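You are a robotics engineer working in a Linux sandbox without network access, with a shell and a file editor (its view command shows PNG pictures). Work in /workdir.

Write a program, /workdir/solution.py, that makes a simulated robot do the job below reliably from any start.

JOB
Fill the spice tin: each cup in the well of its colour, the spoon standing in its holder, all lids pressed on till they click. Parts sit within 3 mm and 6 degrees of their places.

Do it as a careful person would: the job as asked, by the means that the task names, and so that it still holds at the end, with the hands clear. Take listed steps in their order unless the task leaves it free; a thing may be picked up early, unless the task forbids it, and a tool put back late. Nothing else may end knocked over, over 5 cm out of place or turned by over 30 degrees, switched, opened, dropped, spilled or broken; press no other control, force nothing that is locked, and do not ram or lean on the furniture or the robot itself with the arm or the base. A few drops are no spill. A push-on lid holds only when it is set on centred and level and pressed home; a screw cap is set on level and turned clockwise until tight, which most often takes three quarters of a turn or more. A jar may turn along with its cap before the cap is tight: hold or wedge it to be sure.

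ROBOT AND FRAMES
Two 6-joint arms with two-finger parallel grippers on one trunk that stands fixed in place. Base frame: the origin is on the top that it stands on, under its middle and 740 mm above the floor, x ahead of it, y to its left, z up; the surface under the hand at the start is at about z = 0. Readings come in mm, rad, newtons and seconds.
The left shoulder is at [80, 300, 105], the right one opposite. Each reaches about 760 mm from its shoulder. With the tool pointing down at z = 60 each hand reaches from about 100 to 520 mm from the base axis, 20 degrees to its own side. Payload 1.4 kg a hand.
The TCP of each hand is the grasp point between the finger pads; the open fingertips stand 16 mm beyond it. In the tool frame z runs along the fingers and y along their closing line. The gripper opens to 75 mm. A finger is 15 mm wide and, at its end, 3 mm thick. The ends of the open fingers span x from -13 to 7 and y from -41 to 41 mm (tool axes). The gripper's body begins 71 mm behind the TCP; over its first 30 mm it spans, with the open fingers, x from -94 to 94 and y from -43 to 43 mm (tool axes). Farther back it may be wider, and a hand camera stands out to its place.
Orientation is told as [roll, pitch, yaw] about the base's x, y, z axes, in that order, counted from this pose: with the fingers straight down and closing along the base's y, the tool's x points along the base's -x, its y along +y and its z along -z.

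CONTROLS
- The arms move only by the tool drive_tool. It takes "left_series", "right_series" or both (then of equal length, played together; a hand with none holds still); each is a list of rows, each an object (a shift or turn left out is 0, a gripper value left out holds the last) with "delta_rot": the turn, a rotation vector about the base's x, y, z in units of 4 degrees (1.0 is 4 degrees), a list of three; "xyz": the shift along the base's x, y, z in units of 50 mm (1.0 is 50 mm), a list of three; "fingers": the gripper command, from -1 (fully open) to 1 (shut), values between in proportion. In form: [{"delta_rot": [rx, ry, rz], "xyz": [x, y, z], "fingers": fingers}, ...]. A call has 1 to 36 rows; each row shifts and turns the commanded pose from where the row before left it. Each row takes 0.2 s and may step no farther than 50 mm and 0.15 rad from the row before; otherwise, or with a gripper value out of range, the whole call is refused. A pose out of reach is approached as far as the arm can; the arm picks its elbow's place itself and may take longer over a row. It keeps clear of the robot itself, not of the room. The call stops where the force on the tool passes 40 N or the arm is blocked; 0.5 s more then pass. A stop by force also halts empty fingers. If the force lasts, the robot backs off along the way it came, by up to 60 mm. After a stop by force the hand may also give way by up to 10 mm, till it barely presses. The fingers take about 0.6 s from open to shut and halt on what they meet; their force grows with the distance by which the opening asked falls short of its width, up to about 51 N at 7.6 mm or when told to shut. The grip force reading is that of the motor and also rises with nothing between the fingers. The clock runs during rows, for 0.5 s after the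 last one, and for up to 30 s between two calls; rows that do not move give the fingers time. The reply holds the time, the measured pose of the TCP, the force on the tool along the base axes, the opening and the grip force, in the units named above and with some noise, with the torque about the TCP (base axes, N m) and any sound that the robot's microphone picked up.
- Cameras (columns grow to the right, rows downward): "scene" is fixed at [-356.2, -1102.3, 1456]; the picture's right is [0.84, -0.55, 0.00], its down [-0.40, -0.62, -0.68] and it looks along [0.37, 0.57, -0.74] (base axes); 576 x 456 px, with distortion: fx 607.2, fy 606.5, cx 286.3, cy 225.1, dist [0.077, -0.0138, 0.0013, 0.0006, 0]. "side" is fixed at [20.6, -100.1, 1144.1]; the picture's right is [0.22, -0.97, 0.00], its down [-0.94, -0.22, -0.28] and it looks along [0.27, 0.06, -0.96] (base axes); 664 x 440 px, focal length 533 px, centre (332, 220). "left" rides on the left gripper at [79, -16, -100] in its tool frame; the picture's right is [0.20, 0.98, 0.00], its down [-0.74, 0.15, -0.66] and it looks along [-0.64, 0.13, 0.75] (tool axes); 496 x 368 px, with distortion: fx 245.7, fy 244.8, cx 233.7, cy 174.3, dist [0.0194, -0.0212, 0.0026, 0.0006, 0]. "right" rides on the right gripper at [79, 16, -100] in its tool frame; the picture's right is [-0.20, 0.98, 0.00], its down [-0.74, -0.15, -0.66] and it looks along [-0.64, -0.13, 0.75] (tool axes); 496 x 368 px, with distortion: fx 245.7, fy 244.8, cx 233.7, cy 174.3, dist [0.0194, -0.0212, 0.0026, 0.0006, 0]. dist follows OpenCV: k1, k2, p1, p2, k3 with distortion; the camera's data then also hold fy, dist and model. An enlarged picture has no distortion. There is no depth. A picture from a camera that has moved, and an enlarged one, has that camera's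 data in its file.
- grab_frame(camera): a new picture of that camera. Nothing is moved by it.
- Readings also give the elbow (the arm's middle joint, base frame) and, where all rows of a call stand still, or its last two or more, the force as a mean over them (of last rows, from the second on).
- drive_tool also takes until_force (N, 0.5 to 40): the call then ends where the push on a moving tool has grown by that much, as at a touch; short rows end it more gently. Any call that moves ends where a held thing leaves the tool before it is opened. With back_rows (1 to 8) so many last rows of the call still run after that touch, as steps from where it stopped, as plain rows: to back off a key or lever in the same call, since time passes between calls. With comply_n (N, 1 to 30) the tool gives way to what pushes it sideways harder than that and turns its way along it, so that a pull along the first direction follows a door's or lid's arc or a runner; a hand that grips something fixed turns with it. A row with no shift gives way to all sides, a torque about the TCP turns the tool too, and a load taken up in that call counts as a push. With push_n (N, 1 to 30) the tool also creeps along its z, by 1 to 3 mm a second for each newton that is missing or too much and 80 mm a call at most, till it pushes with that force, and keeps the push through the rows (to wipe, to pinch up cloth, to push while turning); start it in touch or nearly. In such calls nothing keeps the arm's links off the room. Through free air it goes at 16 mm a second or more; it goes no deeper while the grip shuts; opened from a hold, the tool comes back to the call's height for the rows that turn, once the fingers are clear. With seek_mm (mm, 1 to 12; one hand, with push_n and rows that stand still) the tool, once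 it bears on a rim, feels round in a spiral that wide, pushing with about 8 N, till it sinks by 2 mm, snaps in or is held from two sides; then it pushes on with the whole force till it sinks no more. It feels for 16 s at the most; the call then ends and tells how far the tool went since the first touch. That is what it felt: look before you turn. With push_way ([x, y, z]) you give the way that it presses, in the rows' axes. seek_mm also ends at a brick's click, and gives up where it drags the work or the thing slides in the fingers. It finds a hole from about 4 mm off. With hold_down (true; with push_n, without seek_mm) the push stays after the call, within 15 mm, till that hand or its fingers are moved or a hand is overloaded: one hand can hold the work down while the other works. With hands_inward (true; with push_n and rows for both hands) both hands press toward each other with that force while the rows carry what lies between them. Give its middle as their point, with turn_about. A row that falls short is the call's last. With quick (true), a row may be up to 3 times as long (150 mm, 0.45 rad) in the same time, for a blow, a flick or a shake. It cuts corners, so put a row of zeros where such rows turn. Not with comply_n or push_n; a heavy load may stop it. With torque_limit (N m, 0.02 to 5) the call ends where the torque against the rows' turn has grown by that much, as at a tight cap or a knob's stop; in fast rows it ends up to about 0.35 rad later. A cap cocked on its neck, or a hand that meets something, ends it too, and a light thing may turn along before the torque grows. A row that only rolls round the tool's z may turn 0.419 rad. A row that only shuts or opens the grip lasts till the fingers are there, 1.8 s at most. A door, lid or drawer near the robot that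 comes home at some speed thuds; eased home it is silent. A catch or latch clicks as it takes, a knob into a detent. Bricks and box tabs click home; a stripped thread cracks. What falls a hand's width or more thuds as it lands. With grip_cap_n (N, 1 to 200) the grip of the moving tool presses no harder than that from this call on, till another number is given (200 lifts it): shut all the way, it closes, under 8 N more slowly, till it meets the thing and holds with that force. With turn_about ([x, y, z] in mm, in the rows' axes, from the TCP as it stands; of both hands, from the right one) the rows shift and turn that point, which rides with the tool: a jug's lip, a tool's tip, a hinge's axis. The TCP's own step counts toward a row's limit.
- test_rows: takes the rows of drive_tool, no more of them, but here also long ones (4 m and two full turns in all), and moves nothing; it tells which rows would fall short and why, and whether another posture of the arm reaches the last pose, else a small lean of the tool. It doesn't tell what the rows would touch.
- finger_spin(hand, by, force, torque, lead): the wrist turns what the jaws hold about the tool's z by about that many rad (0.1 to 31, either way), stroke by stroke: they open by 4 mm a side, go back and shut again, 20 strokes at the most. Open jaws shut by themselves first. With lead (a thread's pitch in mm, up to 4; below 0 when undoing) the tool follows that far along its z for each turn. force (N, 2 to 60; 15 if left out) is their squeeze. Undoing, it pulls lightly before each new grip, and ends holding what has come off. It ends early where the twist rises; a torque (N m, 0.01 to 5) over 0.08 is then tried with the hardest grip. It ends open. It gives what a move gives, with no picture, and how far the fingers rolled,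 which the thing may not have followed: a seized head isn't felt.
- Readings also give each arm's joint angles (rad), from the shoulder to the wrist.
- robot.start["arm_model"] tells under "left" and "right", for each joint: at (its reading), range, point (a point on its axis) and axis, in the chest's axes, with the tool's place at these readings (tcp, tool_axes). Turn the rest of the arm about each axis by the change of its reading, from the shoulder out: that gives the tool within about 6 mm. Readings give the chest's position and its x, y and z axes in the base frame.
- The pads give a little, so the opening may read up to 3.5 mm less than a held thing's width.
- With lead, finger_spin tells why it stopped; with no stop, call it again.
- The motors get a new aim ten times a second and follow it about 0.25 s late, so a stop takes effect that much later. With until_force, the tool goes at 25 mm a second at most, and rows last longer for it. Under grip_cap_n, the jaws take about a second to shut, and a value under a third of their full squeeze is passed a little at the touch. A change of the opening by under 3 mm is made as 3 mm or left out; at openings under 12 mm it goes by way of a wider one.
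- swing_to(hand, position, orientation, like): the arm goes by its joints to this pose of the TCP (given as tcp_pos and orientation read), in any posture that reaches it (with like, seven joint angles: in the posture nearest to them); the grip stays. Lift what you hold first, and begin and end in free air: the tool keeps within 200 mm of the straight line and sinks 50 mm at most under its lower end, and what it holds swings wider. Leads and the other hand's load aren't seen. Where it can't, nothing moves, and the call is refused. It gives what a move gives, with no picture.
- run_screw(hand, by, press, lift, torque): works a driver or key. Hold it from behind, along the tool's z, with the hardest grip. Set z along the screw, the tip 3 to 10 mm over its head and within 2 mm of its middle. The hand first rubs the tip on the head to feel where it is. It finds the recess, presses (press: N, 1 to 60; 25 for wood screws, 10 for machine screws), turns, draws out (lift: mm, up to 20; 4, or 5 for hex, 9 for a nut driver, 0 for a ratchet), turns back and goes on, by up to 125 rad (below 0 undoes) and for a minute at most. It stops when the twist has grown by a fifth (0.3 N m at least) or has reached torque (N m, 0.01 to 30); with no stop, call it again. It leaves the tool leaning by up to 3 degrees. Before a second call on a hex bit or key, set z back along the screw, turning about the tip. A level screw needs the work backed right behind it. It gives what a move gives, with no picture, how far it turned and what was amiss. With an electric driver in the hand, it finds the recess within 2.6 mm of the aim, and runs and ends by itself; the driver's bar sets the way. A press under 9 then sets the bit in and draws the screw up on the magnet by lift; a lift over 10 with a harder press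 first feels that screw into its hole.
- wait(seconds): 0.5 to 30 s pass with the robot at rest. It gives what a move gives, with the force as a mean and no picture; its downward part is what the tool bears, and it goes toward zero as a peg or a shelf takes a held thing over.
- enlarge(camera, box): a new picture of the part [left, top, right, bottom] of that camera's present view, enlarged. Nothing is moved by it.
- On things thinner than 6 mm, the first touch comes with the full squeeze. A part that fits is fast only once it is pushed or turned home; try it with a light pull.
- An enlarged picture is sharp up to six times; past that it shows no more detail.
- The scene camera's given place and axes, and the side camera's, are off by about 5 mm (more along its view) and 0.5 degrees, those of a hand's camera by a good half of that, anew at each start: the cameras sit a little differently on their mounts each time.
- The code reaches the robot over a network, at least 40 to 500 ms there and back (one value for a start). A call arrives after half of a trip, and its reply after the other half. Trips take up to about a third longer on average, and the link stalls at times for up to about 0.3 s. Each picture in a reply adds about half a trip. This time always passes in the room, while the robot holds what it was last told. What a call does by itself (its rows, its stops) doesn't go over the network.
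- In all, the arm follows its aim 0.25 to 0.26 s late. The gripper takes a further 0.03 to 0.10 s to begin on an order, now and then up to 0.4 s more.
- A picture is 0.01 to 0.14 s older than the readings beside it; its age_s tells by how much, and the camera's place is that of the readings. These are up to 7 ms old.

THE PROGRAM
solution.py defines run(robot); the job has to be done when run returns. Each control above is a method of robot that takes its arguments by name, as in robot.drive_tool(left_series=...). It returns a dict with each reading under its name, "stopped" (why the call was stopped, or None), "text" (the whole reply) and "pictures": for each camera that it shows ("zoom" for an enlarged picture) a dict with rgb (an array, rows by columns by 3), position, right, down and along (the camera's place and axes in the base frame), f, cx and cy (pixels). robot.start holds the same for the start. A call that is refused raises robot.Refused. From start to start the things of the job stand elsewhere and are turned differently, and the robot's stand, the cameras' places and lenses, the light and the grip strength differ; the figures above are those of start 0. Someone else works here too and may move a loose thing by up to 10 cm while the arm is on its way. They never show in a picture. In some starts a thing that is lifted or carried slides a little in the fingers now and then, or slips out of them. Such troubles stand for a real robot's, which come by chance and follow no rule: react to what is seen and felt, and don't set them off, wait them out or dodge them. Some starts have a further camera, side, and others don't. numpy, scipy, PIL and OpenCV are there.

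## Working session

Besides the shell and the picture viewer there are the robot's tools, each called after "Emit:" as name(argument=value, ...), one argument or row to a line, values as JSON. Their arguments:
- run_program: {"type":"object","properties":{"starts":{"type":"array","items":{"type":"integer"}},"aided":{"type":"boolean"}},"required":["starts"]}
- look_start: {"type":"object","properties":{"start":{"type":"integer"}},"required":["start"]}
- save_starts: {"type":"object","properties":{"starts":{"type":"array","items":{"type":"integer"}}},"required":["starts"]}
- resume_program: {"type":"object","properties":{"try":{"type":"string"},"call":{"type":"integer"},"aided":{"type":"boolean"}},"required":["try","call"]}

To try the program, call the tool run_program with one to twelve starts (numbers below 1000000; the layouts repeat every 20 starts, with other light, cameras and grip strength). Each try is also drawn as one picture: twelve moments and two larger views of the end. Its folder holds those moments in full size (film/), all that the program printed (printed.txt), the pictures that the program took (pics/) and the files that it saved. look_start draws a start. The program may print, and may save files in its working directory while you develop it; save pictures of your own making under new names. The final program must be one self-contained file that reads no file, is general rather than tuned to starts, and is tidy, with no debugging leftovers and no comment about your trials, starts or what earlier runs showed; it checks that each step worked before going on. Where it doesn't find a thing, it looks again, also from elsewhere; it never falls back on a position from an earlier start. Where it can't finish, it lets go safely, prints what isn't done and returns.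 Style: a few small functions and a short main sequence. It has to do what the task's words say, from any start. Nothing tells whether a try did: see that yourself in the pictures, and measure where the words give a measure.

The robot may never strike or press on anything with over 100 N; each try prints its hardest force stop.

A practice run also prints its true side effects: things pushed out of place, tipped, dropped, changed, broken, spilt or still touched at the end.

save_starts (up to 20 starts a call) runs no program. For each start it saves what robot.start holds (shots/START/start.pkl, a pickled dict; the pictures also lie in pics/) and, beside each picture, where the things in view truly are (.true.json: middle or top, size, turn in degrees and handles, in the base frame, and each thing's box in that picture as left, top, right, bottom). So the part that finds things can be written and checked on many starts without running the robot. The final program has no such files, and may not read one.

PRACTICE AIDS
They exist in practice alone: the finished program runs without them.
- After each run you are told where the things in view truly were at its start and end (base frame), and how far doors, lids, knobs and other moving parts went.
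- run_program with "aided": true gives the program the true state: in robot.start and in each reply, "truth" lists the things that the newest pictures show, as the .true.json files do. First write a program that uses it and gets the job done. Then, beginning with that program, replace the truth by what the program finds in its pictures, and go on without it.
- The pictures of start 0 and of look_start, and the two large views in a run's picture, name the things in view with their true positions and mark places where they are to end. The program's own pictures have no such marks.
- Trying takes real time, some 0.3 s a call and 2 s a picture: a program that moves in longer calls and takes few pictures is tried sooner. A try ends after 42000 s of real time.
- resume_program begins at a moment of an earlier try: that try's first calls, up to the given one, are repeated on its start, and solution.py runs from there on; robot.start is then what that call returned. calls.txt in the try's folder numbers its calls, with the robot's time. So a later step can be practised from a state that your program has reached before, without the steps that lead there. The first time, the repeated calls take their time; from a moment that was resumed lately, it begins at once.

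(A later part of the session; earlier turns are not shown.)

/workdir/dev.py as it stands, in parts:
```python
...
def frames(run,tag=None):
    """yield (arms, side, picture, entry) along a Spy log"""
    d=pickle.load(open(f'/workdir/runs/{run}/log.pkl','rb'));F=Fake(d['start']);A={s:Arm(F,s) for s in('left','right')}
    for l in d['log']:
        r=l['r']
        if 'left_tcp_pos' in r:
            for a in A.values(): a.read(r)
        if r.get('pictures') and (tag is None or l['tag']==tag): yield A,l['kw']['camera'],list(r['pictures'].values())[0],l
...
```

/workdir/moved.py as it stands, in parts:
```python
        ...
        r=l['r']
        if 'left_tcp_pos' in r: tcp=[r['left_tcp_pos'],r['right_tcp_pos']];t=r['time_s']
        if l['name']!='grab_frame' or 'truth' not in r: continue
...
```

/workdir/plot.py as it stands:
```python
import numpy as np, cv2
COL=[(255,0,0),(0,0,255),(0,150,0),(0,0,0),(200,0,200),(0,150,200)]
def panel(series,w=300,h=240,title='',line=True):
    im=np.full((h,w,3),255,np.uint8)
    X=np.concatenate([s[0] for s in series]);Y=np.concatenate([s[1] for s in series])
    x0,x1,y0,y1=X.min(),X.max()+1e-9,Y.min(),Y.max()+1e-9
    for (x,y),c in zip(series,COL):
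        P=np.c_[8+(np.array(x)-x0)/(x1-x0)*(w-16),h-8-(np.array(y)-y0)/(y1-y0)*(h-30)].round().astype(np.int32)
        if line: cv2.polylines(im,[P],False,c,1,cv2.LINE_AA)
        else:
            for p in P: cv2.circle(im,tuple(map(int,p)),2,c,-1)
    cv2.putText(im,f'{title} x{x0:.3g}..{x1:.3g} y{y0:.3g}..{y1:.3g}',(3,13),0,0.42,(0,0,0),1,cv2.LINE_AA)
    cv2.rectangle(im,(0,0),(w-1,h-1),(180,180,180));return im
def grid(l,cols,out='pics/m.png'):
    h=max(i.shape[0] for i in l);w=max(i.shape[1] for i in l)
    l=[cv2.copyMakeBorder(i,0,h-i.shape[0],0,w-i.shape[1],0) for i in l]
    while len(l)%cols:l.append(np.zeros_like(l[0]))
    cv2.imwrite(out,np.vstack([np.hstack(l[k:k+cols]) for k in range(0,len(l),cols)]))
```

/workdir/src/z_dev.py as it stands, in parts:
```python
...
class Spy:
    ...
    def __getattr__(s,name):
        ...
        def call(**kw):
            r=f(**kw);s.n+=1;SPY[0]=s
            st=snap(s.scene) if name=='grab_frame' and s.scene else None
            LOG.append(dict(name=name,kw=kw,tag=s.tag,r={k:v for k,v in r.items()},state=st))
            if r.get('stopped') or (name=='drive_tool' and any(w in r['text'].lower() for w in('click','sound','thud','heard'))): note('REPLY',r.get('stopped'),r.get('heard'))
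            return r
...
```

Emit:
run_program(
  starts=[13,7,0,6,28,39],
  aided=true,
)

```text
start 13: the program ran to its end; ended at 1713 s after 1130 calls; force stops 3, the hardest at 43 N; side effects: spice lid is still touched; picture: runs/025_start13/film.png
truly, at the start (base frame, mm): round spice tin middle [359.0, -201.0, 25.0], turned -79.0 degrees; little brass spoon middle [456.0, 272.0, 30.0], turned -90.0 degrees; mustard cup middle [245.0, -3.0, 25.0], turned -90.0 degrees; masoor cup middle [246.0, 89.0, 25.0], turned -90.0 degrees; turmeric cup middle [247.0, 181.0, 25.0], turned -90.0 degrees; fennel cup middle [248.0, 273.0, 25.0], turned -90.0 degrees; cumin cup middle [349.0, -4.0, 25.0], turned -90.0 degrees; chilli cup middle [350.0, 88.0, 25.0], turned -90.0 degrees; urad cup middle [351.0, 180.0, 25.0], turned -90.0 degrees; clear cup lid middle [352.0, 272.0, 16.0], turned -90.0 degrees; clear cup lid middle [454.0, 88.0, 16.0], turned -90.0 degrees; clear cup lid middle [455.0, 180.0, 16.0], turned -90.0 degrees; clear cup lid middle [241.0, -400.0, 16.0], turned -87.0 degrees; clear cup lid middle [345.0, -395.0, 16.0], turned -87.0 degrees; clear cup lid middle [449.0, -389.0, 16.0], turned -87.0 degrees; big window lid middle [352.0, -569.0, 30.0], turned -87.0 degrees
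truly, at the end (base frame, mm): round spice tin middle [272.0, 99.0, 25.0], turned -81.0 degrees; little brass spoon middle [353.0, 113.0, 38.0], turned -28.0 degrees; mustard cup middle [319.0, 138.0, 25.0], turned -94.0 degrees; masoor cup middle [214.0, 121.0, 25.0], turned -166.0 degrees; turmeric cup middle [271.0, 100.0, 25.0], turned -136.0 degrees; fennel cup middle [262.0, 160.0, 25.0], turned -92.0 degrees; cumin cup middle [223.0, 60.0, 25.0], turned -121.0 degrees; chilli cup middle [284.0, 39.0, 33.0], turned -17.0 degrees; urad cup middle [328.0, 80.0, 30.0], turned 155.0 degrees; clear cup lid middle [262.0, 160.0, 53.0], turned 180.0 degrees; clear cup lid middle [319.0, 138.0, 53.0], turned -109.0 degrees; clear cup lid middle [267.0, 59.0, 41.0], turned -144.0 degrees; clear cup lid middle [223.0, 60.0, 53.0], turned 178.0 degrees; clear cup lid middle [214.0, 121.0, 53.0], turned -28.0 degrees; clear cup lid middle [271.0, 100.0, 53.0], turned -47.0 degrees; clear cup lid middle [330.0, 74.0, 57.0], turned -58.0 degrees
[187] TROUBLE the spoon: the spoon does not go in
[339] TROUBLE the turmeric cup: stopped in row 15 (right hand): the held thing left the tool; the commanded pose is now the measured one
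[439] TROUBLE the chilli cup: stopped in row 6 (right hand): the held thing left the tool; the commanded pose is now the measured one
[994] TROUBLE the lid of the masoor cup: the lid is not to be found
[1041] TROUBLE the big lid: the tin is not where it was
[1064] TROUBLE the big lid: the tin is not where it was
[1087] TROUBLE the big lid: the tin is not where it was
[1117] TROUBLE the big lid: the big lid is no longer held properly
[1121] TROUBLE recovering: stopped in row 16 (right hand): the force on the tool passed its limit at 43 N (the readings are from after the stop); the 
[1125] TROUBLE recovering: stopped in row 16 (right hand): the force on the tool passed its limit at 42 N (the readings are from after the stop); the 
[1129] TROUBLE recovering: stopped in row 16 (right hand): the force on the tool passed its limit at 40 N (the readings are from after the stop); the 
[1130] END ['the big lid']

start 7: the program ran to its end; ended at 1378 s after 872 calls; force stops 0; side effects: none; picture: runs/025_start7/film.png
truly, at the start (base frame, mm): round spice tin middle [332.0, -100.0, 25.0], turned -90.0 degrees; little brass spoon middle [408.0, 353.0, 30.0], turned -94.0 degrees; mustard cup middle [182.0, 93.0, 25.0], turned -94.0 degrees; masoor cup middle [188.0, 184.0, 25.0], turned -94.0 degrees; turmeric cup middle [194.0, 276.0, 25.0], turned -94.0 degrees; fennel cup middle [201.0, 368.0, 25.0], turned -94.0 degrees; cumin cup middle [285.0, 85.0, 25.0], turned -94.0 degrees; chilli cup middle [292.0, 177.0, 25.0], turned -94.0 degrees; urad cup middle [298.0, 269.0, 25.0], turned -94.0 degrees; clear cup lid middle [304.0, 361.0, 16.0], turned -94.0 degrees; clear cup lid middle [389.0, 78.0, 16.0], turned -94.0 degrees; clear cup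 lid middle [395.0, 170.0, 16.0], turned -94.0 degrees; clear cup lid middle [402.0, 262.0, 16.0], turned -94.0 degrees; clear cup lid middle [206.0, -277.0, 16.0], turned -94.0 degrees; clear cup lid middle [310.0, -285.0, 16.0], turned -94.0 degrees; clear cup lid middle [414.0, -293.0, 16.0], turned -94.0 degrees
truly, at the end (base frame, mm): round spice tin middle [336.0, -101.0, 25.0], turned -91.0 degrees; little brass spoon middle [416.0, -103.0, 38.0], turned -39.0 degrees; mustard cup middle [388.0, -72.0, 25.0], turned -121.0 degrees; masoor cup middle [283.0, -70.0, 25.0], turned 113.0 degrees; turmeric cup middle [336.0, -102.0, 25.0], turned -121.0 degrees; fennel cup middle [336.0, -40.0, 25.0], turned 173.0 degrees; cumin cup middle [282.0, -132.0, 25.0], turned -133.0 degrees; chilli cup middle [334.0, -162.0, 25.0], turned -134.0 degrees; urad cup middle [388.0, -133.0, 25.0], turned 91.0 degrees; clear cup lid middle [283.0, -70.0, 53.0], turned 161.0 degrees; clear cup lid middle [334.0, -162.0, 53.0], turned -115.0 degrees; clear cup lid middle [282.0, -132.0, 53.0], turned -171.0 degrees; clear cup lid middle [336.0, -40.0, 53.0], turned 176.0 degrees; clear cup lid middle [336.0, -102.0, 53.0], turned -39.0 degrees; clear cup lid middle [388.0, -133.0, 53.0], turned -71.0 degrees; clear cup lid middle [388.0, -72.0, 53.0], turned -61.0 degrees
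[289] TROUBLE the chilli cup: the tin is not where it was
[718] TROUBLE the lid of the fennel cup: the lid is not to be seen
[732] TROUBLE the lid of the fennel cup: there is no room for the lid
[872] END []

start 0: the program ran to its end; ended at 1627 s after 929 calls; force stops 0; side effects: none; picture: runs/025_start0/film.png
truly, at the start (base frame, mm): round spice tin middle [377.0, -86.0, 25.0], turned -84.0 degrees; little brass spoon middle [447.0, 369.0, 30.0], turned -90.0 degrees; mustard cup middle [237.0, 94.0, 25.0], turned -90.0 degrees; masoor cup middle [237.0, 186.0, 25.0], turned -90.0 degrees; turmeric cup middle [238.0, 278.0, 25.0], turned -90.0 degrees; fennel cup middle [239.0, 370.0, 25.0], turned -90.0 degrees; cumin cup middle [341.0, 94.0, 25.0], turned -90.0 degrees; chilli cup middle [341.0, 186.0, 25.0], turned -90.0 degrees; urad cup middle [342.0, 278.0, 25.0], turned -90.0 degrees; clear cup lid middle [343.0, 370.0, 16.0], turned -90.0 degrees; clear cup lid middle [445.0, 93.0, 16.0], turned -90.0 degrees; clear cup lid middle [445.0, 185.0, 16.0], turned -90.0 degrees; clear cup lid middle [446.0, 277.0, 16.0], turned -90.0 degrees; clear cup lid middle [221.0, -308.0, 16.0], turned -84.0 degrees; clear cup lid middle [324.0, -297.0, 16.0], turned -84.0 degrees; clear cup lid middle [427.0, -285.0, 16.0], turned -84.0 degrees
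truly, at the end (base frame, mm): round spice tin middle [378.0, -86.0, 25.0], turned -85.0 degrees; little brass spoon middle [460.0, -79.0, 38.0], turned -32.0 degrees; mustard cup middle [428.0, -51.0, 25.0], turned -103.0 degrees; masoor cup middle [323.0, -61.0, 25.0], turned 145.0 degrees; turmeric cup middle [377.0, -86.0, 25.0], turned 154.0 degrees; fennel cup middle [373.0, -25.0, 25.0], turned -137.0 degrees; cumin cup middle [328.0, -122.0, 25.0], turned -122.0 degrees; chilli cup middle [383.0, -147.0, 25.0], turned -136.0 degrees; urad cup middle [433.0, -112.0, 25.0], turned 117.0 degrees; clear cup lid middle [323.0, -61.0, 53.0], turned 165.0 degrees; clear cup lid middle [383.0, -147.0, 53.0], turned -171.0 degrees; clear cup lid middle [328.0, -122.0, 53.0], turned -178.0 degrees; clear cup lid middle [373.0, -25.0, 53.0], turned 177.0 degrees; clear cup lid middle [377.0, -86.0, 53.0], turned -23.0 degrees; clear cup lid middle [433.0, -112.0, 53.0], turned -57.0 degrees; clear cup lid middle [428.0, -51.0, 53.0], turned -51.0 degrees
[272] TROUBLE the chilli cup: stopped in row 8 (left hand): the held thing left the tool; the commanded pose is now the measured one
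[929] END []

start 6: the program ran to its end; ended at 1314 s after 793 calls; force stops 0; side effects: none; picture: runs/025_start6/film.png
truly, at the start (base frame, mm): round spice tin middle [384.0, -300.0, 25.0], turned -88.0 degrees; little brass spoon middle [439.0, 176.0, 30.0], turned -87.0 degrees; mustard cup middle [245.0, -111.0, 25.0], turned -87.0 degrees; masoor cup middle [240.0, -19.0, 25.0], turned -87.0 degrees; turmeric cup middle [236.0, 73.0, 25.0], turned -87.0 degrees; fennel cup middle [231.0, 165.0, 25.0], turned -87.0 degrees; cumin cup middle [349.0, -105.0, 25.0], turned -87.0 degrees; chilli cup middle [344.0, -14.0, 25.0], turned -87.0 degrees; urad cup middle [339.0, 78.0, 25.0], turned -87.0 degrees; clear cup lid middle [335.0, 170.0, 16.0], turned -87.0 degrees; clear cup lid middle [453.0, -100.0, 16.0], turned -87.0 degrees; clear cup lid middle [448.0, -8.0, 16.0], turned -87.0 degrees; clear cup lid middle [443.0, 84.0, 16.0], turned -87.0 degrees; clear cup lid middle [243.0, -489.0, 16.0], turned -90.0 degrees; clear cup lid middle [347.0, -488.0, 16.0], turned -90.0 degrees; clear cup lid middle [451.0, -488.0, 16.0], turned -90.0 degrees
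truly, at the end (base frame, mm): round spice tin middle [385.0, -300.0, 25.0], turned -89.0 degrees; little brass spoon middle [466.0, -299.0, 38.0], turned -168.0 degrees; mustard cup middle [437.0, -269.0, 25.0], turned -81.0 degrees; masoor cup middle [331.0, -271.0, 25.0], turned -172.0 degrees; turmeric cup middle [385.0, -301.0, 25.0], turned -153.0 degrees; fennel cup middle [384.0, -239.0, 25.0], turned 149.0 degrees; cumin cup middle [334.0, -333.0, 25.0], turned -108.0 degrees; chilli cup middle [387.0, -363.0, 25.0], turned -60.0 degrees; urad cup middle [440.0, -330.0, 25.0], turned -148.0 degrees; clear cup lid middle [387.0, -363.0, 53.0], turned 164.0 degrees; clear cup lid middle [440.0, -330.0, 53.0], turned -119.0 degrees; clear cup lid middle [334.0, -333.0, 53.0], turned -139.0 degrees; clear cup lid middle [384.0, -239.0, 53.0], turned -171.0 degrees; clear cup lid middle [331.0, -271.0, 53.0], turned -35.0 degrees; clear cup lid middle [385.0, -301.0, 53.0], turned -55.0 degrees; clear cup lid middle [437.0, -269.0, 53.0], turned -61.0 degrees
[469] TROUBLE the lid of the chilli cup: the lid is not to be seen
[793] END []

start 28: the program ran to its end; ended at 2857 s after 1499 calls; force stops 0; side effects: none; picture: runs/025_start28/film.png
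truly, at the start (base frame, mm): round spice tin middle [406.0, -83.0, 25.0], turned -88.0 degrees; little brass spoon middle [449.0, 377.0, 30.0], turned -88.0 degrees; mustard cup middle [252.0, 93.0, 25.0], turned -88.0 degrees; masoor cup middle [248.0, 185.0, 25.0], turned -88.0 degrees; turmeric cup middle [245.0, 277.0, 25.0], turned -88.0 degrees; fennel cup middle [241.0, 369.0, 25.0], turned -88.0 degrees; cumin cup middle [356.0, 97.0, 25.0], turned -88.0 degrees; chilli cup middle [352.0, 189.0, 25.0], turned -88.0 degrees; urad cup middle [348.0, 281.0, 25.0], turned -88.0 degrees; clear cup lid middle [345.0, 373.0, 16.0], turned -88.0 degrees; clear cup lid middle [460.0, 102.0, 16.0], turned -88.0 degrees; clear cup lid middle [456.0, 193.0, 16.0], turned -88.0 degrees; clear cup lid middle [452.0, 285.0, 16.0], turned -88.0 degrees; clear cup lid middle [246.0, -291.0, 16.0], turned -90.0 degrees; clear cup lid middle [350.0, -292.0, 16.0], turned -90.0 degrees; clear cup lid middle [454.0, -293.0, 16.0], turned -90.0 degrees
truly, at the end (base frame, mm): round spice tin middle [408.0, -83.0, 25.0], turned -89.0 degrees; little brass spoon middle [491.0, -82.0, 38.0], turned -68.0 degrees; mustard cup middle [462.0, -51.0, 25.0], turned -102.0 degrees; masoor cup middle [355.0, -52.0, 25.0], turned 136.0 degrees; turmeric cup middle [408.0, -84.0, 25.0], turned 172.0 degrees; fennel cup middle [408.0, -22.0, 25.0], turned -147.0 degrees; cumin cup middle [355.0, -114.0, 25.0], turned -127.0 degrees; chilli cup middle [408.0, -144.0, 25.0], turned -130.0 degrees; urad cup middle [462.0, -113.0, 25.0], turned 135.0 degrees; clear cup lid middle [408.0, -22.0, 53.0], turned 161.0 degrees; clear cup lid middle [462.0, -51.0, 53.0], turned -172.0 degrees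; clear cup lid middle [408.0, -144.0, 53.0], turned 179.0 degrees; clear cup lid middle [355.0, -114.0, 53.0], turned 168.0 degrees; clear cup lid middle [231.0, -300.0, 16.0], turned -91.0 degrees; clear cup lid middle [408.0, -84.0, 53.0], turned -60.0 degrees; clear cup lid middle [462.0, -113.0, 53.0], turned -66.0 degrees
[200] TROUBLE the urad cup: the right hand cannot reach [ 454. -107.  124.]
[222] TROUBLE the urad cup: stopped in row 6 (right hand): the held thing left the tool; the commanded pose is now the measured one
[494] TROUBLE the masoor cup: stopped in row 8 (right hand): the held thing left the tool; the commanded pose is now the measured one
[963] TROUBLE the lid of the masoor cup: the fingers do not come down round the lid
[1069] TROUBLE the lid of the masoor cup: the lid does not go in
[1171] TROUBLE the lid of the masoor cup: the lid does not go in
[1274] TROUBLE the lid of the masoor cup: the lid does not go in
[1373] TROUBLE the lid of the masoor cup: the lid does not go in
[1490] TROUBLE the lid of the masoor cup: the lid does not go in
[1499] END ['the lid of the masoor cup']

start 39: the program ran to its end; ended at 207 s after 119 calls; force stops 0; side effects: none; picture: runs/025_start39/film.png
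truly, at the start (base frame, mm): round spice tin middle [310.0, -105.0, 25.0], turned -85.0 degrees; little brass spoon middle [398.0, 365.0, 30.0], turned -91.0 degrees; mustard cup middle [184.0, 94.0, 25.0], turned -91.0 degrees; masoor cup middle [186.0, 186.0, 25.0], turned -91.0 degrees; turmeric cup middle [188.0, 278.0, 25.0], turned -91.0 degrees; fennel cup middle [190.0, 370.0, 25.0], turned -91.0 degrees; cumin cup middle [288.0, 92.0, 25.0], turned -91.0 degrees; chilli cup middle [290.0, 184.0, 25.0], turned -91.0 degrees; urad cup middle [292.0, 275.0, 25.0], turned -91.0 degrees; clear cup lid middle [294.0, 367.0, 16.0], turned -91.0 degrees; clear cup lid middle [392.0, 89.0, 16.0], turned -91.0 degrees; clear cup lid middle [394.0, 181.0, 16.0], turned -91.0 degrees; clear cup lid middle [396.0, 273.0, 16.0], turned -91.0 degrees; clear cup lid middle [198.0, -298.0, 16.0], turned -88.0 degrees; clear cup lid middle [302.0, -294.0, 16.0], turned -88.0 degrees; clear cup lid middle [406.0, -291.0, 16.0], turned -88.0 degrees
truly, at the end (base frame, mm): round spice tin middle [310.0, -105.0, 25.0], turned -85.0 degrees; little brass spoon middle [412.0, 347.0, 18.0], turned 133.0 degrees; mustard cup middle [184.0, 94.0, 25.0], turned -91.0 degrees; masoor cup middle [186.0, 186.0, 25.0], turned -91.0 degrees; turmeric cup middle [188.0, 278.0, 25.0], turned -91.0 degrees; fennel cup middle [190.0, 370.0, 25.0], turned -91.0 degrees; cumin cup middle [288.0, 92.0, 25.0], turned -91.0 degrees; chilli cup middle [290.0, 184.0, 25.0], turned -91.0 degrees; urad cup middle [292.0, 276.0, 25.0], turned -91.0 degrees; clear cup lid middle [294.0, 368.0, 16.0], turned -91.0 degrees; clear cup lid middle [392.0, 89.0, 16.0], turned -91.0 degrees; clear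 cup lid middle [394.0, 181.0, 16.0], turned -91.0 degrees; clear cup lid middle [396.0, 273.0, 16.0], turned -91.0 degrees; clear cup lid middle [198.0, -298.0, 16.0], turned -88.0 degrees; clear cup lid middle [302.0, -294.0, 16.0], turned -88.0 degrees; clear cup lid middle [406.0, -291.0, 16.0], turned -88.0 degrees
[71] TROUBLE the spoon: the tin is not to be seen
[79] TROUBLE the spoon: the tin is not to be seen
[87] TROUBLE the spoon: the tin is not to be seen
[95] TROUBLE the spoon: the tin is not to be seen
[103] TROUBLE the spoon: the tin is not to be seen
[111] TROUBLE the spoon: the tin is not to be seen
[118] TROUBLE recovering: the spoon is not to be seen
[119] END ['the spoon']
```

```bash
cd /workdir; cat > nt.py <<'E'
import sys,re,glob
run=glob.glob('runs/'+sys.argv[1].replace('s','_start'))[0];lo,hi=int(sys.argv[2]),int(sys.argv[3]);skip=sys.argv[4].split(',') if len(sys.argv)>4 else ['settled','REPLY']
for l in open(run+'/notes.txt'):
    m=re.match(r'\[(\d+)\] (\S+)',l)
    if m and lo<=int(m[1])<=hi and m[2] not in skip: print(l.rstrip()[:130].replace(', ',','))
E
python nt.py 025s13 305 480; grep -h "seated\|DONE" runs/025_start13/notes.txt | sed -n 7,40p | grep seated | cut -c1-110
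```

```text
[306] gripped 54.8 [0.6,0.2,-1.7] [-0.3,-0.1,0.1]
[308] lifted [1.1,0.3,-2.0] [0.0,-0.2,-0.0]
[314] fetch turmeric [180.1,-179.2,0.0] 10
[321] over turmeric [-0.0,-0.6,15.7]
[322] down [-0.2,0.1,0.2]
[325] gripped 55.5 [0.2,-0.2,-0.4] [0.0,0.1,-0.0]
[327] lifted [0.2,-0.4,-0.7] [-0.1,-0.5,0.0]
[330] top [-1.5,-0.3,67.4] [2.0,-0.3]
[335] mouth [-0.1,-1.3,12.9] [0.4,-0.0] TRUE [-0.2,-1.0] z17 t0
[339] TROUBLE the turmeric cup: stopped in row 15 (right hand): the held thing left the tool; the commanded pose is now the measur
[344] seated turmeric [-0.9,1.6,0.3] 1.3 TRUE [0.2,1.0] z4 t0
[344] DONE the turmeric cup
[344] relay urad [358.0,179.7,4.0] [180.0,-180.0,0.0] 20
[351] over urad [1.2,-0.4,12.1]
[352] down [0.9,-0.4,-0.9]
[355] gripped 55.5 [1.0,0.3,-1.5] [-0.3,-0.1,0.1]
[357] lifted [1.2,0.2,-1.4] [-0.3,-0.4,0.1]
[363] fetch urad [186.0,-179.0,0.0] 10
[370] over urad [1.5,-0.4,16.3]
[371] down [1.8,-0.7,0.4]
[374] gripped 54.8 [1.9,-0.1,-1.1] [0.2,-0.3,-0.0]
[376] lifted [2.2,-0.3,-1.2] [0.4,-0.5,-0.1]
[379] top [0.8,-0.9,70.6] [-0.4,-1.8]
[382] mouth [1.4,-2.3,12.8] [-0.6,0.3] TRUE [54.5,-32.9] z16 t0
[388] mouth [-0.9,-0.2,13.6] [-0.0,0.1] TRUE [52.9,-30.6] z16 t1
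[391] sunk [-1.3,0.0,1.1] [0.2,0.1] [0.0,-0.5,4.7] TRUE [51.9,-30.5] z4 t1
[395] seated urad [0.1,0.7,1.2] 0.4 TRUE [52.5,-30.6] z4 t0
[395] DONE the urad cup
[395] fetch mustard [254.3,6.3,4.0] 10
[401] over mustard [2.2,-0.0,16.0]
[405] over mustard [0.9,-0.4,18.1]
[406] down [-0.2,-0.7,-0.1]
[409] gripped 54.8 [0.6,0.0,-0.2] [0.1,-0.4,-0.0]
[411] lifted [0.8,-0.1,-0.1] [0.4,-0.5,-0.1]
[414] top [1.8,-1.3,70.2] [0.4,-2.0]
[417] mouth [0.4,-0.4,13.0] [1.1,0.2] TRUE [54.0,30.1] z16 t1
[420] sunk [-0.9,-0.6,0.4] [0.8,-0.0] [0.4,0.2,6.0] TRUE [52.1,30.4] z4 t1
[424] seated mustard [-0.8,-0.3,-0.7] 0.8 TRUE [51.4,30.3] z4 t0
[424] DONE the mustard cup
[424] fetch chilli [357.0,99.2,4.0] 20
[430] over chilli [2.0,-1.8,8.9]
[434] over chilli [-0.9,0.7,14.7]
[435] down [-1.8,1.1,-0.8]
[438] gripped 54.8 [-1.2,-0.5,-0.2] [0.4,-0.8,-0.1]
[439] TROUBLE the chilli cup: stopped in row 6 (right hand): the held thing left the tool; the commanded pose is now the measured 
[443] search chilli [320.0,110.1,135.0]
[443] fetch chilli [356.6,90.2,4.0] 20
[450] over chilli [1.7,-1.4,13.5]
[451] down [0.1,-1.5,-0.4]
[454] gripped 54.8 [0.9,-0.5,-0.2] [0.3,-0.5,-0.1]
[456] lifted [1.5,-0.6,0.4] [0.6,-0.7,-0.2]
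[459] top [-0.4,1.5,71.7] [1.9,-1.3]
[466] mouth [0.1,-1.9,16.0] [0.0,-1.3] TRUE [-1.0,-63.6] z19 t1
[478] mouth [-0.6,0.1,11.4] [0.2,0.3] TRUE [-1.6,-61.5] z15 t0
[424] seated mustard [-0.8, -0.3, -0.7] 0.8 TRUE [51.4, 30.3] z4 t0
[485] seated chilli [-0.2, -0.1, 0.8] 0.7 TRUE [-1.6, -61.5] z4 t0
[514] seated cumin [-0.1, -1.0, 0.8] 0.6 TRUE [-54.5, -30.9] z4 t0
[575] seated fennel [1.0, 0.5, 0.2] 0.2 TRUE [0.8, 62.6] z4 t0
[610] seated masoor [-0.1, 0.8, 1.0] 0.2 TRUE [-52.7, 31.6] z4 t0
[644] seated lid [-0.1, -1.0, -0.6] 0.8 TRUE [0.3, 2.0] z41 t0
[672] seated lid [0.3, 0.3, -0.6] 1.9 TRUE [51.7, -31.5] z41 t0
[719] seated lid [-0.2, 0.3, -0.3] 1.7 TRUE [54.5, 30.9] z41 t0
[779] seated lid [-0.9, -0.8, 0.3] 1.7 TRUE [-1.6, -61.5] z41 t0
[855] seated lid [-1.0, -0.5, 0.5] 1.2 TRUE [-52.4, -30.2] z41 t0
[925] seated lid [-0.6, 0.5, 0.4] 0.5 TRUE [0.8, 62.6] z41 t0
[1030] seated lid [-0.1, 0.2, 0.9] 1.9 TRUE [-53.8, 30.8] z41 t0
```

View /workdir/runs/025_start13/film.png

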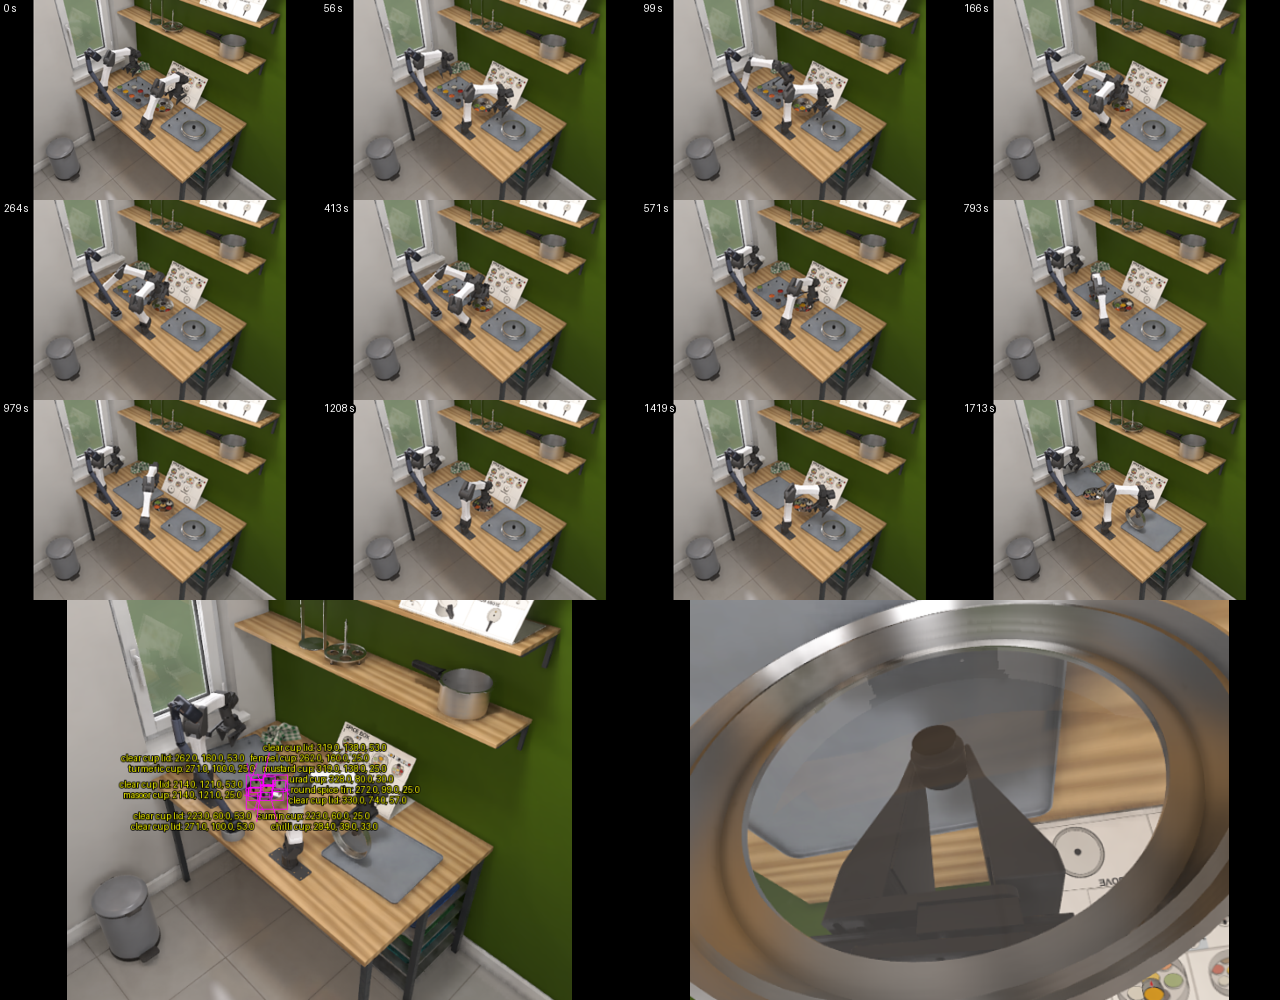

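```bash
cd /workdir && python nt.py 025s13 925 996 settled,REPLY,search | head -20; python nt.py 025s13 1030 1130; grep -c search runs/025_start13/notes.txt; cat > tr.py <<'E'
# tr.py run lo hi word: truth of things along the calls
from dev import *
run=glob.glob('runs/'+sys.argv[1].replace('s','_start'))[0];d=pickle.load(open(run+'/log.pkl','rb'));f=d.get('first',0);last=None
for i,l in enumerate(d['log']):
    n=i+1+f;r=l['r']
    if 'right_tcp_pos' in r: h=[np.round(r[s+'_tcp_pos']).astype(int).tolist() for s in('left','right')]
    if int(sys.argv[2])<=n<=int(sys.argv[3]) and l['name']=='grab_frame':
        print(n,l['kw']['camera'][0],h[l['kw']['camera']=='right'],[(t['name'].split()[-2][:3],[int(x) for x in t['centre']],t.get('tilt')) for t in r.get('truth',[]) if any(w in t['name'] for w in sys.argv[4].split(','))])
E
python tr.py 025s13 1028 1118 tin,big
```

```text
[925] seated lid [-0.6,0.5,0.4] 0.5 TRUE [0.8,62.6] z41 t0
[925] DONE the lid of the fennel cup
[994] TROUBLE the lid of the masoor cup: the lid is not to be found
[1030] seated lid [-0.1,0.2,0.9] 1.9 TRUE [-53.8,30.8] z41 t0
[1030] DONE the lid of the masoor cup
[1030] fetch big lid [344.9,-576.6,4.0] 10
[1034] over big lid [-1.8,-0.8,19.6]
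[1035] down [-3.0,-0.1,-1.1]
[1037] gripped 24.8 [-2.4,0.1,-0.6] [0.0,-0.1,-0.0]
[1039] lifted [-1.7,-0.2,-0.8] [-0.0,-0.0,0.0]
[1041] TROUBLE the big lid: the tin is not where it was
[1050] search tin [340.0,-209.9,135.0]
[1050] fetch big lid [345.4,-573.5,4.0] 10
[1054] over big lid [2.5,0.2,16.4]
[1057] over big lid [-0.5,0.5,16.8]
[1058] down [-1.0,0.1,0.8]
[1060] gripped 24.8 [-0.3,-0.1,0.6] [0.1,-0.0,-0.0]
[1062] lifted [-0.0,-0.3,0.4] [0.0,-0.0,-0.0]
[1064] TROUBLE the big lid: the tin is not where it was
[1073] search tin [290.0,-39.9,135.0]
[1073] fetch big lid [344.6,-565.8,4.0] 10
[1077] over big lid [3.1,-2.0,17.5]
[1080] over big lid [1.1,-2.1,16.0]
[1081] down [-0.2,-2.1,1.7]
[1083] gripped 24.4 [1.0,0.0,1.3] [0.2,-0.0,-0.0]
[1085] lifted [1.2,-0.0,1.5] [0.2,-0.1,-0.0]
[1087] TROUBLE the big lid: the tin is not where it was
[1097] search tin [280.0,-29.9,135.0]
[1100] search tin [290.0,-39.9,135.0]
[1100] fetch big lid [341.0,-561.9,4.0] 20
[1104] over big lid [3.8,-1.1,16.5]
[1107] over big lid [1.8,0.3,16.2]
[1110] over big lid [1.6,0.8,17.5]
[1111] down [1.2,1.2,-0.5]
[1113] gripped 24.8 [1.6,-0.0,-1.0] [-0.0,-0.1,0.0]
[1115] lifted [2.2,0.1,-1.1] [-0.2,0.1,0.1]
[1117] TROUBLE the big lid: the big lid is no longer held properly
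[1121] TROUBLE recovering: stopped in row 16 (right hand): the force on the tool passed its limit at 43 N (the readings are from a
[1125] TROUBLE recovering: stopped in row 16 (right hand): the force on the tool passed its limit at 42 N (the readings are from a
[1129] TROUBLE recovering: stopped in row 16 (right hand): the force on the tool passed its limit at 40 N (the readings are from a
[1130] DONE parking
[1130] END ['the big lid']
39
[1030] seated lid [-0.1,0.2,0.9] 1.9 TRUE [-53.8,30.8] z41 t0
[1030] DONE the lid of the masoor cup
[1030] fetch big lid [344.9,-576.6,4.0] 10
[1034] over big lid [-1.8,-0.8,19.6]
[1035] down [-3.0,-0.1,-1.1]
[1037] gripped 24.8 [-2.4,0.1,-0.6] [0.0,-0.1,-0.0]
[1039] lifted [-1.7,-0.2,-0.8] [-0.0,-0.0,0.0]
[1041] TROUBLE the big lid: the tin is not where it was
[1050] search tin [340.0,-209.9,135.0]
[1050] fetch big lid [345.4,-573.5,4.0] 10
[1054] over big lid [2.5,0.2,16.4]
[1057] over big lid [-0.5,0.5,16.8]
[1058] down [-1.0,0.1,0.8]
[1060] gripped 24.8 [-0.3,-0.1,0.6] [0.1,-0.0,-0.0]
[1062] lifted [-0.0,-0.3,0.4] [0.0,-0.0,-0.0]
[1064] TROUBLE the big lid: the tin is not where it was
[1073] search tin [290.0,-39.9,135.0]
[1073] fetch big lid [344.6,-565.8,4.0] 10
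[1077] over big lid [3.1,-2.0,17.5]
[1080] over big lid [1.1,-2.1,16.0]
[1081] down [-0.2,-2.1,1.7]
[1083] gripped 24.4 [1.0,0.0,1.3] [0.2,-0.0,-0.0]
[1085] lifted [1.2,-0.0,1.5] [0.2,-0.1,-0.0]
[1087] TROUBLE the big lid: the tin is not where it was
[1097] search tin [280.0,-29.9,135.0]
[1100] search tin [290.0,-39.9,135.0]
[1100] fetch big lid [341.0,-561.9,4.0] 20
[1104] over big lid [3.8,-1.1,16.5]
[1107] over big lid [1.8,0.3,16.2]
[1110] over big lid [1.6,0.8,17.5]
[1111] down [1.2,1.2,-0.5]
[1113] gripped 24.8 [1.6,-0.0,-1.0] [-0.0,-0.1,0.0]
[1115] lifted [2.2,0.1,-1.1] [-0.2,0.1,0.1]
[1117] TROUBLE the big lid: the big lid is no longer held properly
1029 r [309, -178, 98] [('spi', [365, -204, 25], 0)]
1032 r [347, -578, 129] [('spi', [365, -204, 25], 0), ('win', [352, -569, 30], 0)]
1034 r [346, -573, 76] [('spi', [365, -204, 25], 0), ('win', [352, -569, 30], 0)]
1037 r [346, -572, 56] [('spi', [365, -204, 25], 0), ('win', [352, -569, 30], 0)]
1039 r [345, -570, 112] [('spi', [365, -204, 25], 0), ('win', [350, -567, 85], 2)]
1041 r [365, -214, 125] [('spi', [333, -79, 25], 0)]
1044 r [341, -573, 126] [('spi', [333, -79, 25], 0), ('win', [347, -570, 100], 2)]
1048 r [345, -573, 104] [('spi', [333, -79, 25], 0), ('win', [349, -569, 30], 0)]
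1050 r [340, -207, 138] [('spi', [333, -79, 25], 0)]
1052 r [346, -574, 128] [('spi', [333, -79, 25], 0), ('win', [349, -569, 30], 0)]
1054 r [347, -575, 73] [('spi', [333, -79, 25], 0), ('win', [349, -569, 30], 0)]
1057 r [344, -573, 74] [('spi', [333, -79, 25], 0), ('win', [349, -569, 30], 0)]
1060 r [344, -573, 58] [('spi', [333, -79, 25], 0), ('win', [349, -569, 30], 0)]
1062 r [344, -572, 118] [('spi', [333, -79, 25], 0), ('win', [348, -567, 90], 1)]
1064 r [340, -90, 130] [('spi', [314, -14, 25], 0)]
1067 r [343, -571, 124] [('spi', [314, -14, 25], 0), ('win', [349, -565, 95], 3)]
1071 r [346, -564, 87] [('spi', [314, -14, 25], 0), ('win', [350, -560, 30], 0)]
1073 r [291, -32, 132] [('spi', [314, -14, 25], 0)]
1075 r [345, -568, 124] [('spi', [314, -14, 25], 0), ('win', [350, -560, 30], 0)]
1077 r [346, -568, 74] [('spi', [314, -14, 25], 0), ('win', [350, -560, 30], 0)]
1080 r [345, -567, 73] [('spi', [314, -14, 25], 0), ('win', [350, -560, 30], 0)]
1083 r [345, -566, 58] [('spi', [314, -14, 25], 0), ('win', [349, -561, 30], 0)]
1085 r [344, -564, 110] [('spi', [314, -14, 25], 0), ('win', [347, -559, 81], 2)]
1087 r [328, -22, 136] [('spi', [279, 97, 25], 0)]
1090 r [342, -562, 122] [('spi', [279, 97, 25], 0), ('win', [348, -556, 93], 3)]
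1094 r [340, -562, 95] [('spi', [279, 97, 25], 0), ('win', [346, -555, 30], 0)]
1097 l [276, -24, 140] [('spi', [279, 97, 25], 0), ('win', [346, -555, 30], 0)]
1100 r [288, -35, 134] [('spi', [279, 97, 25], 0)]
1102 r [336, -560, 127] [('spi', [279, 97, 25], 0), ('win', [346, -555, 30], 0)]
1104 r [343, -562, 75] [('spi', [279, 97, 25], 0), ('win', [346, -555, 30], 0)]
1107 r [342, -560, 74] [('spi', [279, 97, 25], 0), ('win', [346, -555, 30], 0)]
1110 r [342, -559, 76] [('spi', [279, 97, 25], 0), ('win', [346, -555, 30], 0)]
1113 r [343, -559, 58] [('spi', [279, 97, 25], 0), ('win', [347, -555, 30], 0)]
1115 r [341, -557, 118] [('spi', [279, 97, 25], 0), ('win', [344, -552, 89], 2)]
1117 r [332, 64, 164] [('spi', [272, 99, 25], 0)]
```

```bash
cd /workdir && python nt.py 025s13 0 40 | head -5; python nt.py 025s13 994 1003; python tr.py 025s13 925 945 lid | cut -c1-50 | head -3;  python - <<'E'
from dev import *
d=pickle.load(open('runs/025_start13/log.pkl','rb'));seen=set()
for i,l in enumerate(d['log']):
    for t in l['r'].get('truth',[]):
        if 'clear' in t['name'] and t['centre'][2]<20 and i>900: seen.add((i+1,tuple(t['centre']))) if l['name']=='grab_frame' else 0
print(sorted(seen)[:3],[n for n,_ in sorted(seen)])
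E
echo; python nt.py 025s28 935 1075; echo;  python nt.py 025s39 30 80
```

```text
[29] mount [3.3,0.6,-2.5] [3.1,-0.4,-2.5] [0.0,-0.0,-0.3]
[994] search lid [310.0,450.1,135.0]
[994] TROUBLE the lid of the masoor cup: the lid is not to be found
[997] search lid [290.0,-429.9,135.0]
[999] search lid [220.0,-364.9,135.0]
[999] fetch lid [239.3,-408.7,4.0] 10
[925] seated lid [-0.6,0.5,0.4] 0.5 TRUE [0.8,62.6
[925] DONE the lid of the fennel cup
[927] search lid [360.0,-399.9,135.0]

[936] search lid [240.0,-195.0,135.0]
[938] search lid [310.0,-260.0,135.0]
[941] search lid [240.0,405.0,135.0]
[943] search lid [310.0,450.0,135.0]
[946] search lid [260.0,-275.0,135.0]
[946] fetch lid [246.1,-290.0,4.0] 10
[952] over lid [-1.1,-1.1,16.9]
[953] down [-1.1,-1.2,7.4]
[963] TROUBLE the lid of the masoor cup: the fingers do not come down round the lid
[964] fetch lid [244.8,-288.7,4.0] 10
[970] over lid [-1.7,0.6,23.6]
[971] down [-5.0,0.3,23.0]
[978] gripped 11.3 [-0.2,0.3,2.4] [-0.4,1.2,0.1]
[980] lifted [0.5,0.5,2.9] [-0.4,2.8,0.1]
[983] top [1.0,-0.1,61.7] [-1.6,0.1]
[994] mouth [-4.8,-1.8,11.4] [-2.1,0.3] TRUE [-64.4,34.1] z50 t3
[1006] mouth [-1.5,2.2,6.5] [-1.9,-0.7] TRUE [-56.3,38.0] z45 t1
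[1018] mouth [-1.4,0.2,6.8] [-1.6,-0.3] TRUE [-53.4,35.9] z46 t1
[1030] mouth [0.9,2.3,5.9] [-0.6,-0.2] TRUE [-50.4,35.9] z46 t1
[1042] mouth [1.4,3.3,8.5] [-1.0,-0.6] TRUE [-50.4,35.9] z49 t1
[1048] mouth [0.4,0.9,10.6] [-0.9,-0.1] TRUE [-51.4,32.9] z51 t2
[1051] sunk [0.0,0.6,15.9] [-1.1,-0.1] [-0.9,-1.3,-0.6] TRUE [-52.5,31.9] z56 t2
[1055] mouth [1.1,-0.2,11.3] [-0.3,-0.2] TRUE [-51.5,31.9] z51 t3
[1058] sunk [0.1,-0.9,16.0] [-0.0,0.1] [-0.7,-0.1,-0.9] TRUE [-52.5,30.9] z56 t3
[1066] mouth [-0.6,0.4,9.2] [0.2,0.4] TRUE [-52.5,31.9] z48 t4
[1069] sunk [-0.2,0.9,17.4] [0.3,0.3] [-0.2,-1.1,-1.6] TRUE [-52.4,32.9] z57 t4
[1069] TROUBLE the lid of the masoor cup: the lid does not go in

[53] mount [5.2,2.7,-2.1] [2.2,2.9,-0.2] [0.0,-0.0,-2.9]
[53] survey 17 ['big lid','fennel']
[53] DONE the survey
[62] over spoon [-0.5,-1.5,18.0]
[63] down [-0.6,-2.4,-0.5]
[66] gripped 4.6 [0.7,-0.4,0.9] [0.3,0.5,-0.1]
[68] lifted [-1.9,-0.3,-0.2] [-0.1,-0.2,0.1]
[71] TROUBLE the spoon: the tin is not to be seen
[75] search tin [310.0,-149.9,135.0]
[79] TROUBLE the spoon: the tin is not to be seenTraceback (most recent call last):
  File "<stdin>", line 1, in <module>
  File "/workdir/dev.py", line 2, in <module>
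    for _f in sorted(glob.glob('/workdir/src/[a-y]*.py')): exec(compile(open(_f).read(),_f,'exec'))
                                                           ~~~~^^^^^^^^^^^^^^^^^^^^^^^^^^^^^^^^^^^^
  File "/workdir/src/a_base.py", line 8, in <module>
    from scipy.ndimage import gaussian_filter1d
    from ._support_alternative_backends import *
    from scipy._lib._array_api import (
        is_cupy, is_jax, scipy_namespace_for, SCIPY_ARRAY_API
    )
    from scipy._lib.array_api_compat import (
    ...<11 lines>...
    )
    from numpy import *  # noqa: F403  # pyright: ignore[reportWildcardImportFromLibrary]
    ^^^^^^^^^^^^^^^^^^^
  File "<frozen importlib._bootstrap>", line 1418, in _handle_fromlist
  File "<frozen importlib._bootstrap>", line 1420, in _handle_fromlist
    import numpy.f2py as f2py
    from . import diagnose, f2py2e
    from . import (
    ...<8 lines>...
    )
    from .crackfortran import markoutercomma
    from pathlib import Path
    from ._local import *
    import ntpath
  File "<frozen importlib._bootstrap>", line 1360, in _find_and_load
  File "<frozen importlib._bootstrap>", line 1331, in _find_and_load_unlocked
  File "<frozen importlib._bootstrap>", line 935, in _load_unlocked
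  File "<frozen importlib._bootstrap>", line 1176, in exec_module
  File "<frozen ntpath>", line 172, in <module>
  File "/workdir/nt.py", line 2, in <module>
    run=glob.glob('runs/'+sys.argv[1].replace('s','_start'))[0];lo,hi=int(sys.argv[2]),int(sys.argv[3]);skip=sys.argv[4].split(',') if len(sys.argv)>4 else ['settled','REPLY']
                          ~~~~~~~~^^^
IndexError: list index out of range
```

```bash
cd /workdir && mv nt.py ns.py && rm -rf __pycache__/nt* && cat t11.py && python ns.py 025s28 860 936 | head -30 && python t11.py 025_start28 right 938 972 | cut -c1-190
```

```text
from show import *
run=sys.argv[1];side=sys.argv[2];lo,hi=map(int,sys.argv[3:5])
d=pickle.load(open(f'/workdir/runs/{run}/log.pkl','rb'));a=Arm(Fake(d['start']),side);prev=None
for i,l in enumerate(d['log']):
    n=i+1+d.get('first',0);r=l['r']
    if 'left_tcp_pos' not in r: continue
    q0,p0,A0=a.q,a.read_tcp,a.read_axes;a.read(r)
    if l['name']=='drive_tool' and side+'_series' in l['kw'] and lo<=n<=hi:
        rows=l['kw'][side+'_series'];cmd=50*np.sum([x['xyz'] for x in rows],0)
        foot=lambda p,A:p+A@np.array([0,0,7])-43*UP
        rv=rotvec(a.read_axes@A0.T)
        print(n,len(rows),'cmd',cmd.round(1),'got',(a.read_tcp-p0).round(1),'foot',(a.read_tcp-p0+np.cross(rv,-48*UP)).round(1),'dq',((a.q-q0)*1000).round().astype(int),'F',a.force.round())
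[860] gripped 11.3 [-1.2,-0.0,0.1] [-0.4,0.3,0.1]
[862] lifted [-0.6,-0.0,0.7] [-1.0,0.5,0.2]
[865] top [1.0,-1.0,35.8] [-0.9,-0.7]
[872] mouth [1.6,-1.3,8.1] [-0.2,-0.6] TRUE [2.0,60.0] z48 t2
[878] mouth [0.6,-0.6,8.2] [0.0,-0.3] TRUE [1.1,61.0] z48 t3
[881] sunk [-0.1,-1.2,1.2] [0.1,-0.2] [3.2,2.1,1.4] TRUE [1.1,61.0] z41 t2
[884] press 10 [2.3,0.7,10.8] [402.8,-18.5,64.8]
[888] seated lid [0.1,-0.2,-0.2] 1.2 TRUE [0.1,61.0] z41 t0
[888] DONE the lid of the fennel cup
[891] search lid [320.0,110.0,135.0]
[893] search lid [360.0,200.0,135.0]
[895] search lid [290.0,170.0,135.0]
[898] search lid [290.0,-40.0,135.0]
[901] search lid [280.0,-30.0,135.0]
[904] search lid [260.0,20.0,135.0]
[907] search lid [330.0,260.0,135.0]
[909] search lid [250.0,30.0,135.0]
[911] search lid [340.0,280.0,135.0]
[914] search lid [310.0,-150.0,135.0]
[916] search lid [240.0,-85.0,135.0]
[918] search lid [190.0,85.0,135.0]
[921] search lid [180.0,95.0,135.0]
[923] search lid [220.0,235.0,135.0]
[925] search lid [310.0,340.0,135.0]
[928] search lid [340.0,-210.0,135.0]
[931] search lid [260.0,325.0,135.0]
[933] search lid [340.0,390.0,135.0]
[936] search lid [240.0,-195.0,135.0]
939 22 cmd [ -17.5 -187.9    5.1] got [ -13.7 -188.5    5.6] foot [  -9.3 -187.4    5.6] dq [ -600   137  -166   -48  -211 -1815] F [-2.  2. -2.]
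945 14 cmd [-48.7 177.8  -5.7] got [-42.1 173.8  -4.6] foot [-39.8 174.   -4.6] dq [ 715 -343  331   46  -55 -502] F [ 2. -0.  0.]
947 14 cmd [ -7.4 -19.4 -37. ] got [-12.5 -15.  -36. ] foot [-13.5 -14.7 -36. ] dq [-160  -81  204 -235  118  998] F [1. 1. 2.]
950 13 cmd [ -3.1   2.9 -53.2] got [ -1.7   0.2 -50. ] foot [ -0.2  -0.6 -50. ] dq [  14   -7  205 -230   19   21] F [ 0. -0.  0.]
953 3 cmd [ -0.4  -0.  -16.8] got [ 0.  -0.1 -9.5] foot [ 0.  -0.1 -9.5] dq [  0  11  32 -44   0   0] F [0. 0. 2.]
954 7 cmd [ 4.4  0.1 70.7] got [ 1.6  0.3 59.5] foot [ 1.8  0.3 59.5] dq [   1  -43 -212  249    0    2] F [-0. -1. -1.]
955 15 cmd [ -3.9   1.3 -71.7] got [ -3.    0.9 -56.1] foot [ -3.2   0.9 -56.1] dq [   6   31  206 -233    3    8] F [-0. -0.  1.]
956 7 cmd [ 2.4  0.1 71.7] got [ 1.   0.2 59.9] foot [ 1.3  0.1 59.9] dq [   2  -41 -215  250    2    0] F [ 0. -1. -1.]
957 15 cmd [ -1.7   0.  -75.9] got [  2.2   0.5 -62.1] foot [  2.5   0.4 -62.1] dq [   3   45  221 -273    2    2] F [-0. -1.  1.]
958 7 cmd [ 5.   0.1 76. ] got [ 1.3  0.3 63.8] foot [ 1.6  0.4 63.8] dq [   1  -43 -229  266   -1    0] F [ 1. -0. -1.]
959 15 cmd [ -5.5  -0.6 -79.3] got [ -3.3  -1.2 -59.7] foot [ -3.4  -1.3 -59.7] dq [  -5   25  224 -247    0   -7] F [-0. -1.  1.]
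960 7 cmd [ 3.5  0.1 79.3] got [ 1.   0.4 67.9] foot [ 1.2  0.5 67.9] dq [   1  -38 -248  280   -1    4] F [-0. -2. -2.]
961 15 cmd [ -3.6  -0.1 -84.2] got [ -1.5  -0.3 -69.5] foot [ -2.1  -0.4 -69.5] dq [   1   45  250 -282    2    1] F [-0. -1.  2.]
962 7 cmd [ 3.1  0.1 84.2] got [ 0.6  0.5 72.2] foot [ 0.8  0.4 72.2] dq [   4  -40 -264  300    2    0] F [-0. -1. -2.]
963 15 cmd [ -3.   -0.1 -88.5] got [ -0.2  -0.3 -72.9] foot [ -0.3  -0.3 -72.9] dq [  -2   40  267 -305    0   -1] F [ 0. -0.  1.]
964 9 cmd [ 3.   0.1 99.5] got [ 1.8  0.6 87.5] foot [ 2.1  0.7 87.5] dq [   2  -35 -328  356    0    3] F [ 0. -2. -1.]
965 5 cmd [ -1.4  -2.6 -16.1] got [-0.7  0.7 -4.8] foot [-2.   0.9 -4.8] dq [-5 17  8 -2 14 91] F [-0.  1.  1.]
968 13 cmd [ -1.5   2.7 -69.6] got [ -1.1  -0.2 -69.8] foot [  0.8  -0.6 -69.8] dq [   8  -22  293 -310   10    3] F [-0. -0.  1.]
971 4 cmd [-4.6 -0.1 -1.1] got [-3.4 -0.2 -0.6] foot [-4.2 -0.3 -0.6] dq [-1  4 -1 14  0  0] F [-1. -1.  1.]
972 6 cmd [ 4.6  0.1 76.3] got [ 2.4  0.2 65.1] foot [ 2.9  0.3 65.1] dq [   1  -25 -244  257    0    0] F [-0. -0. -2.]
```

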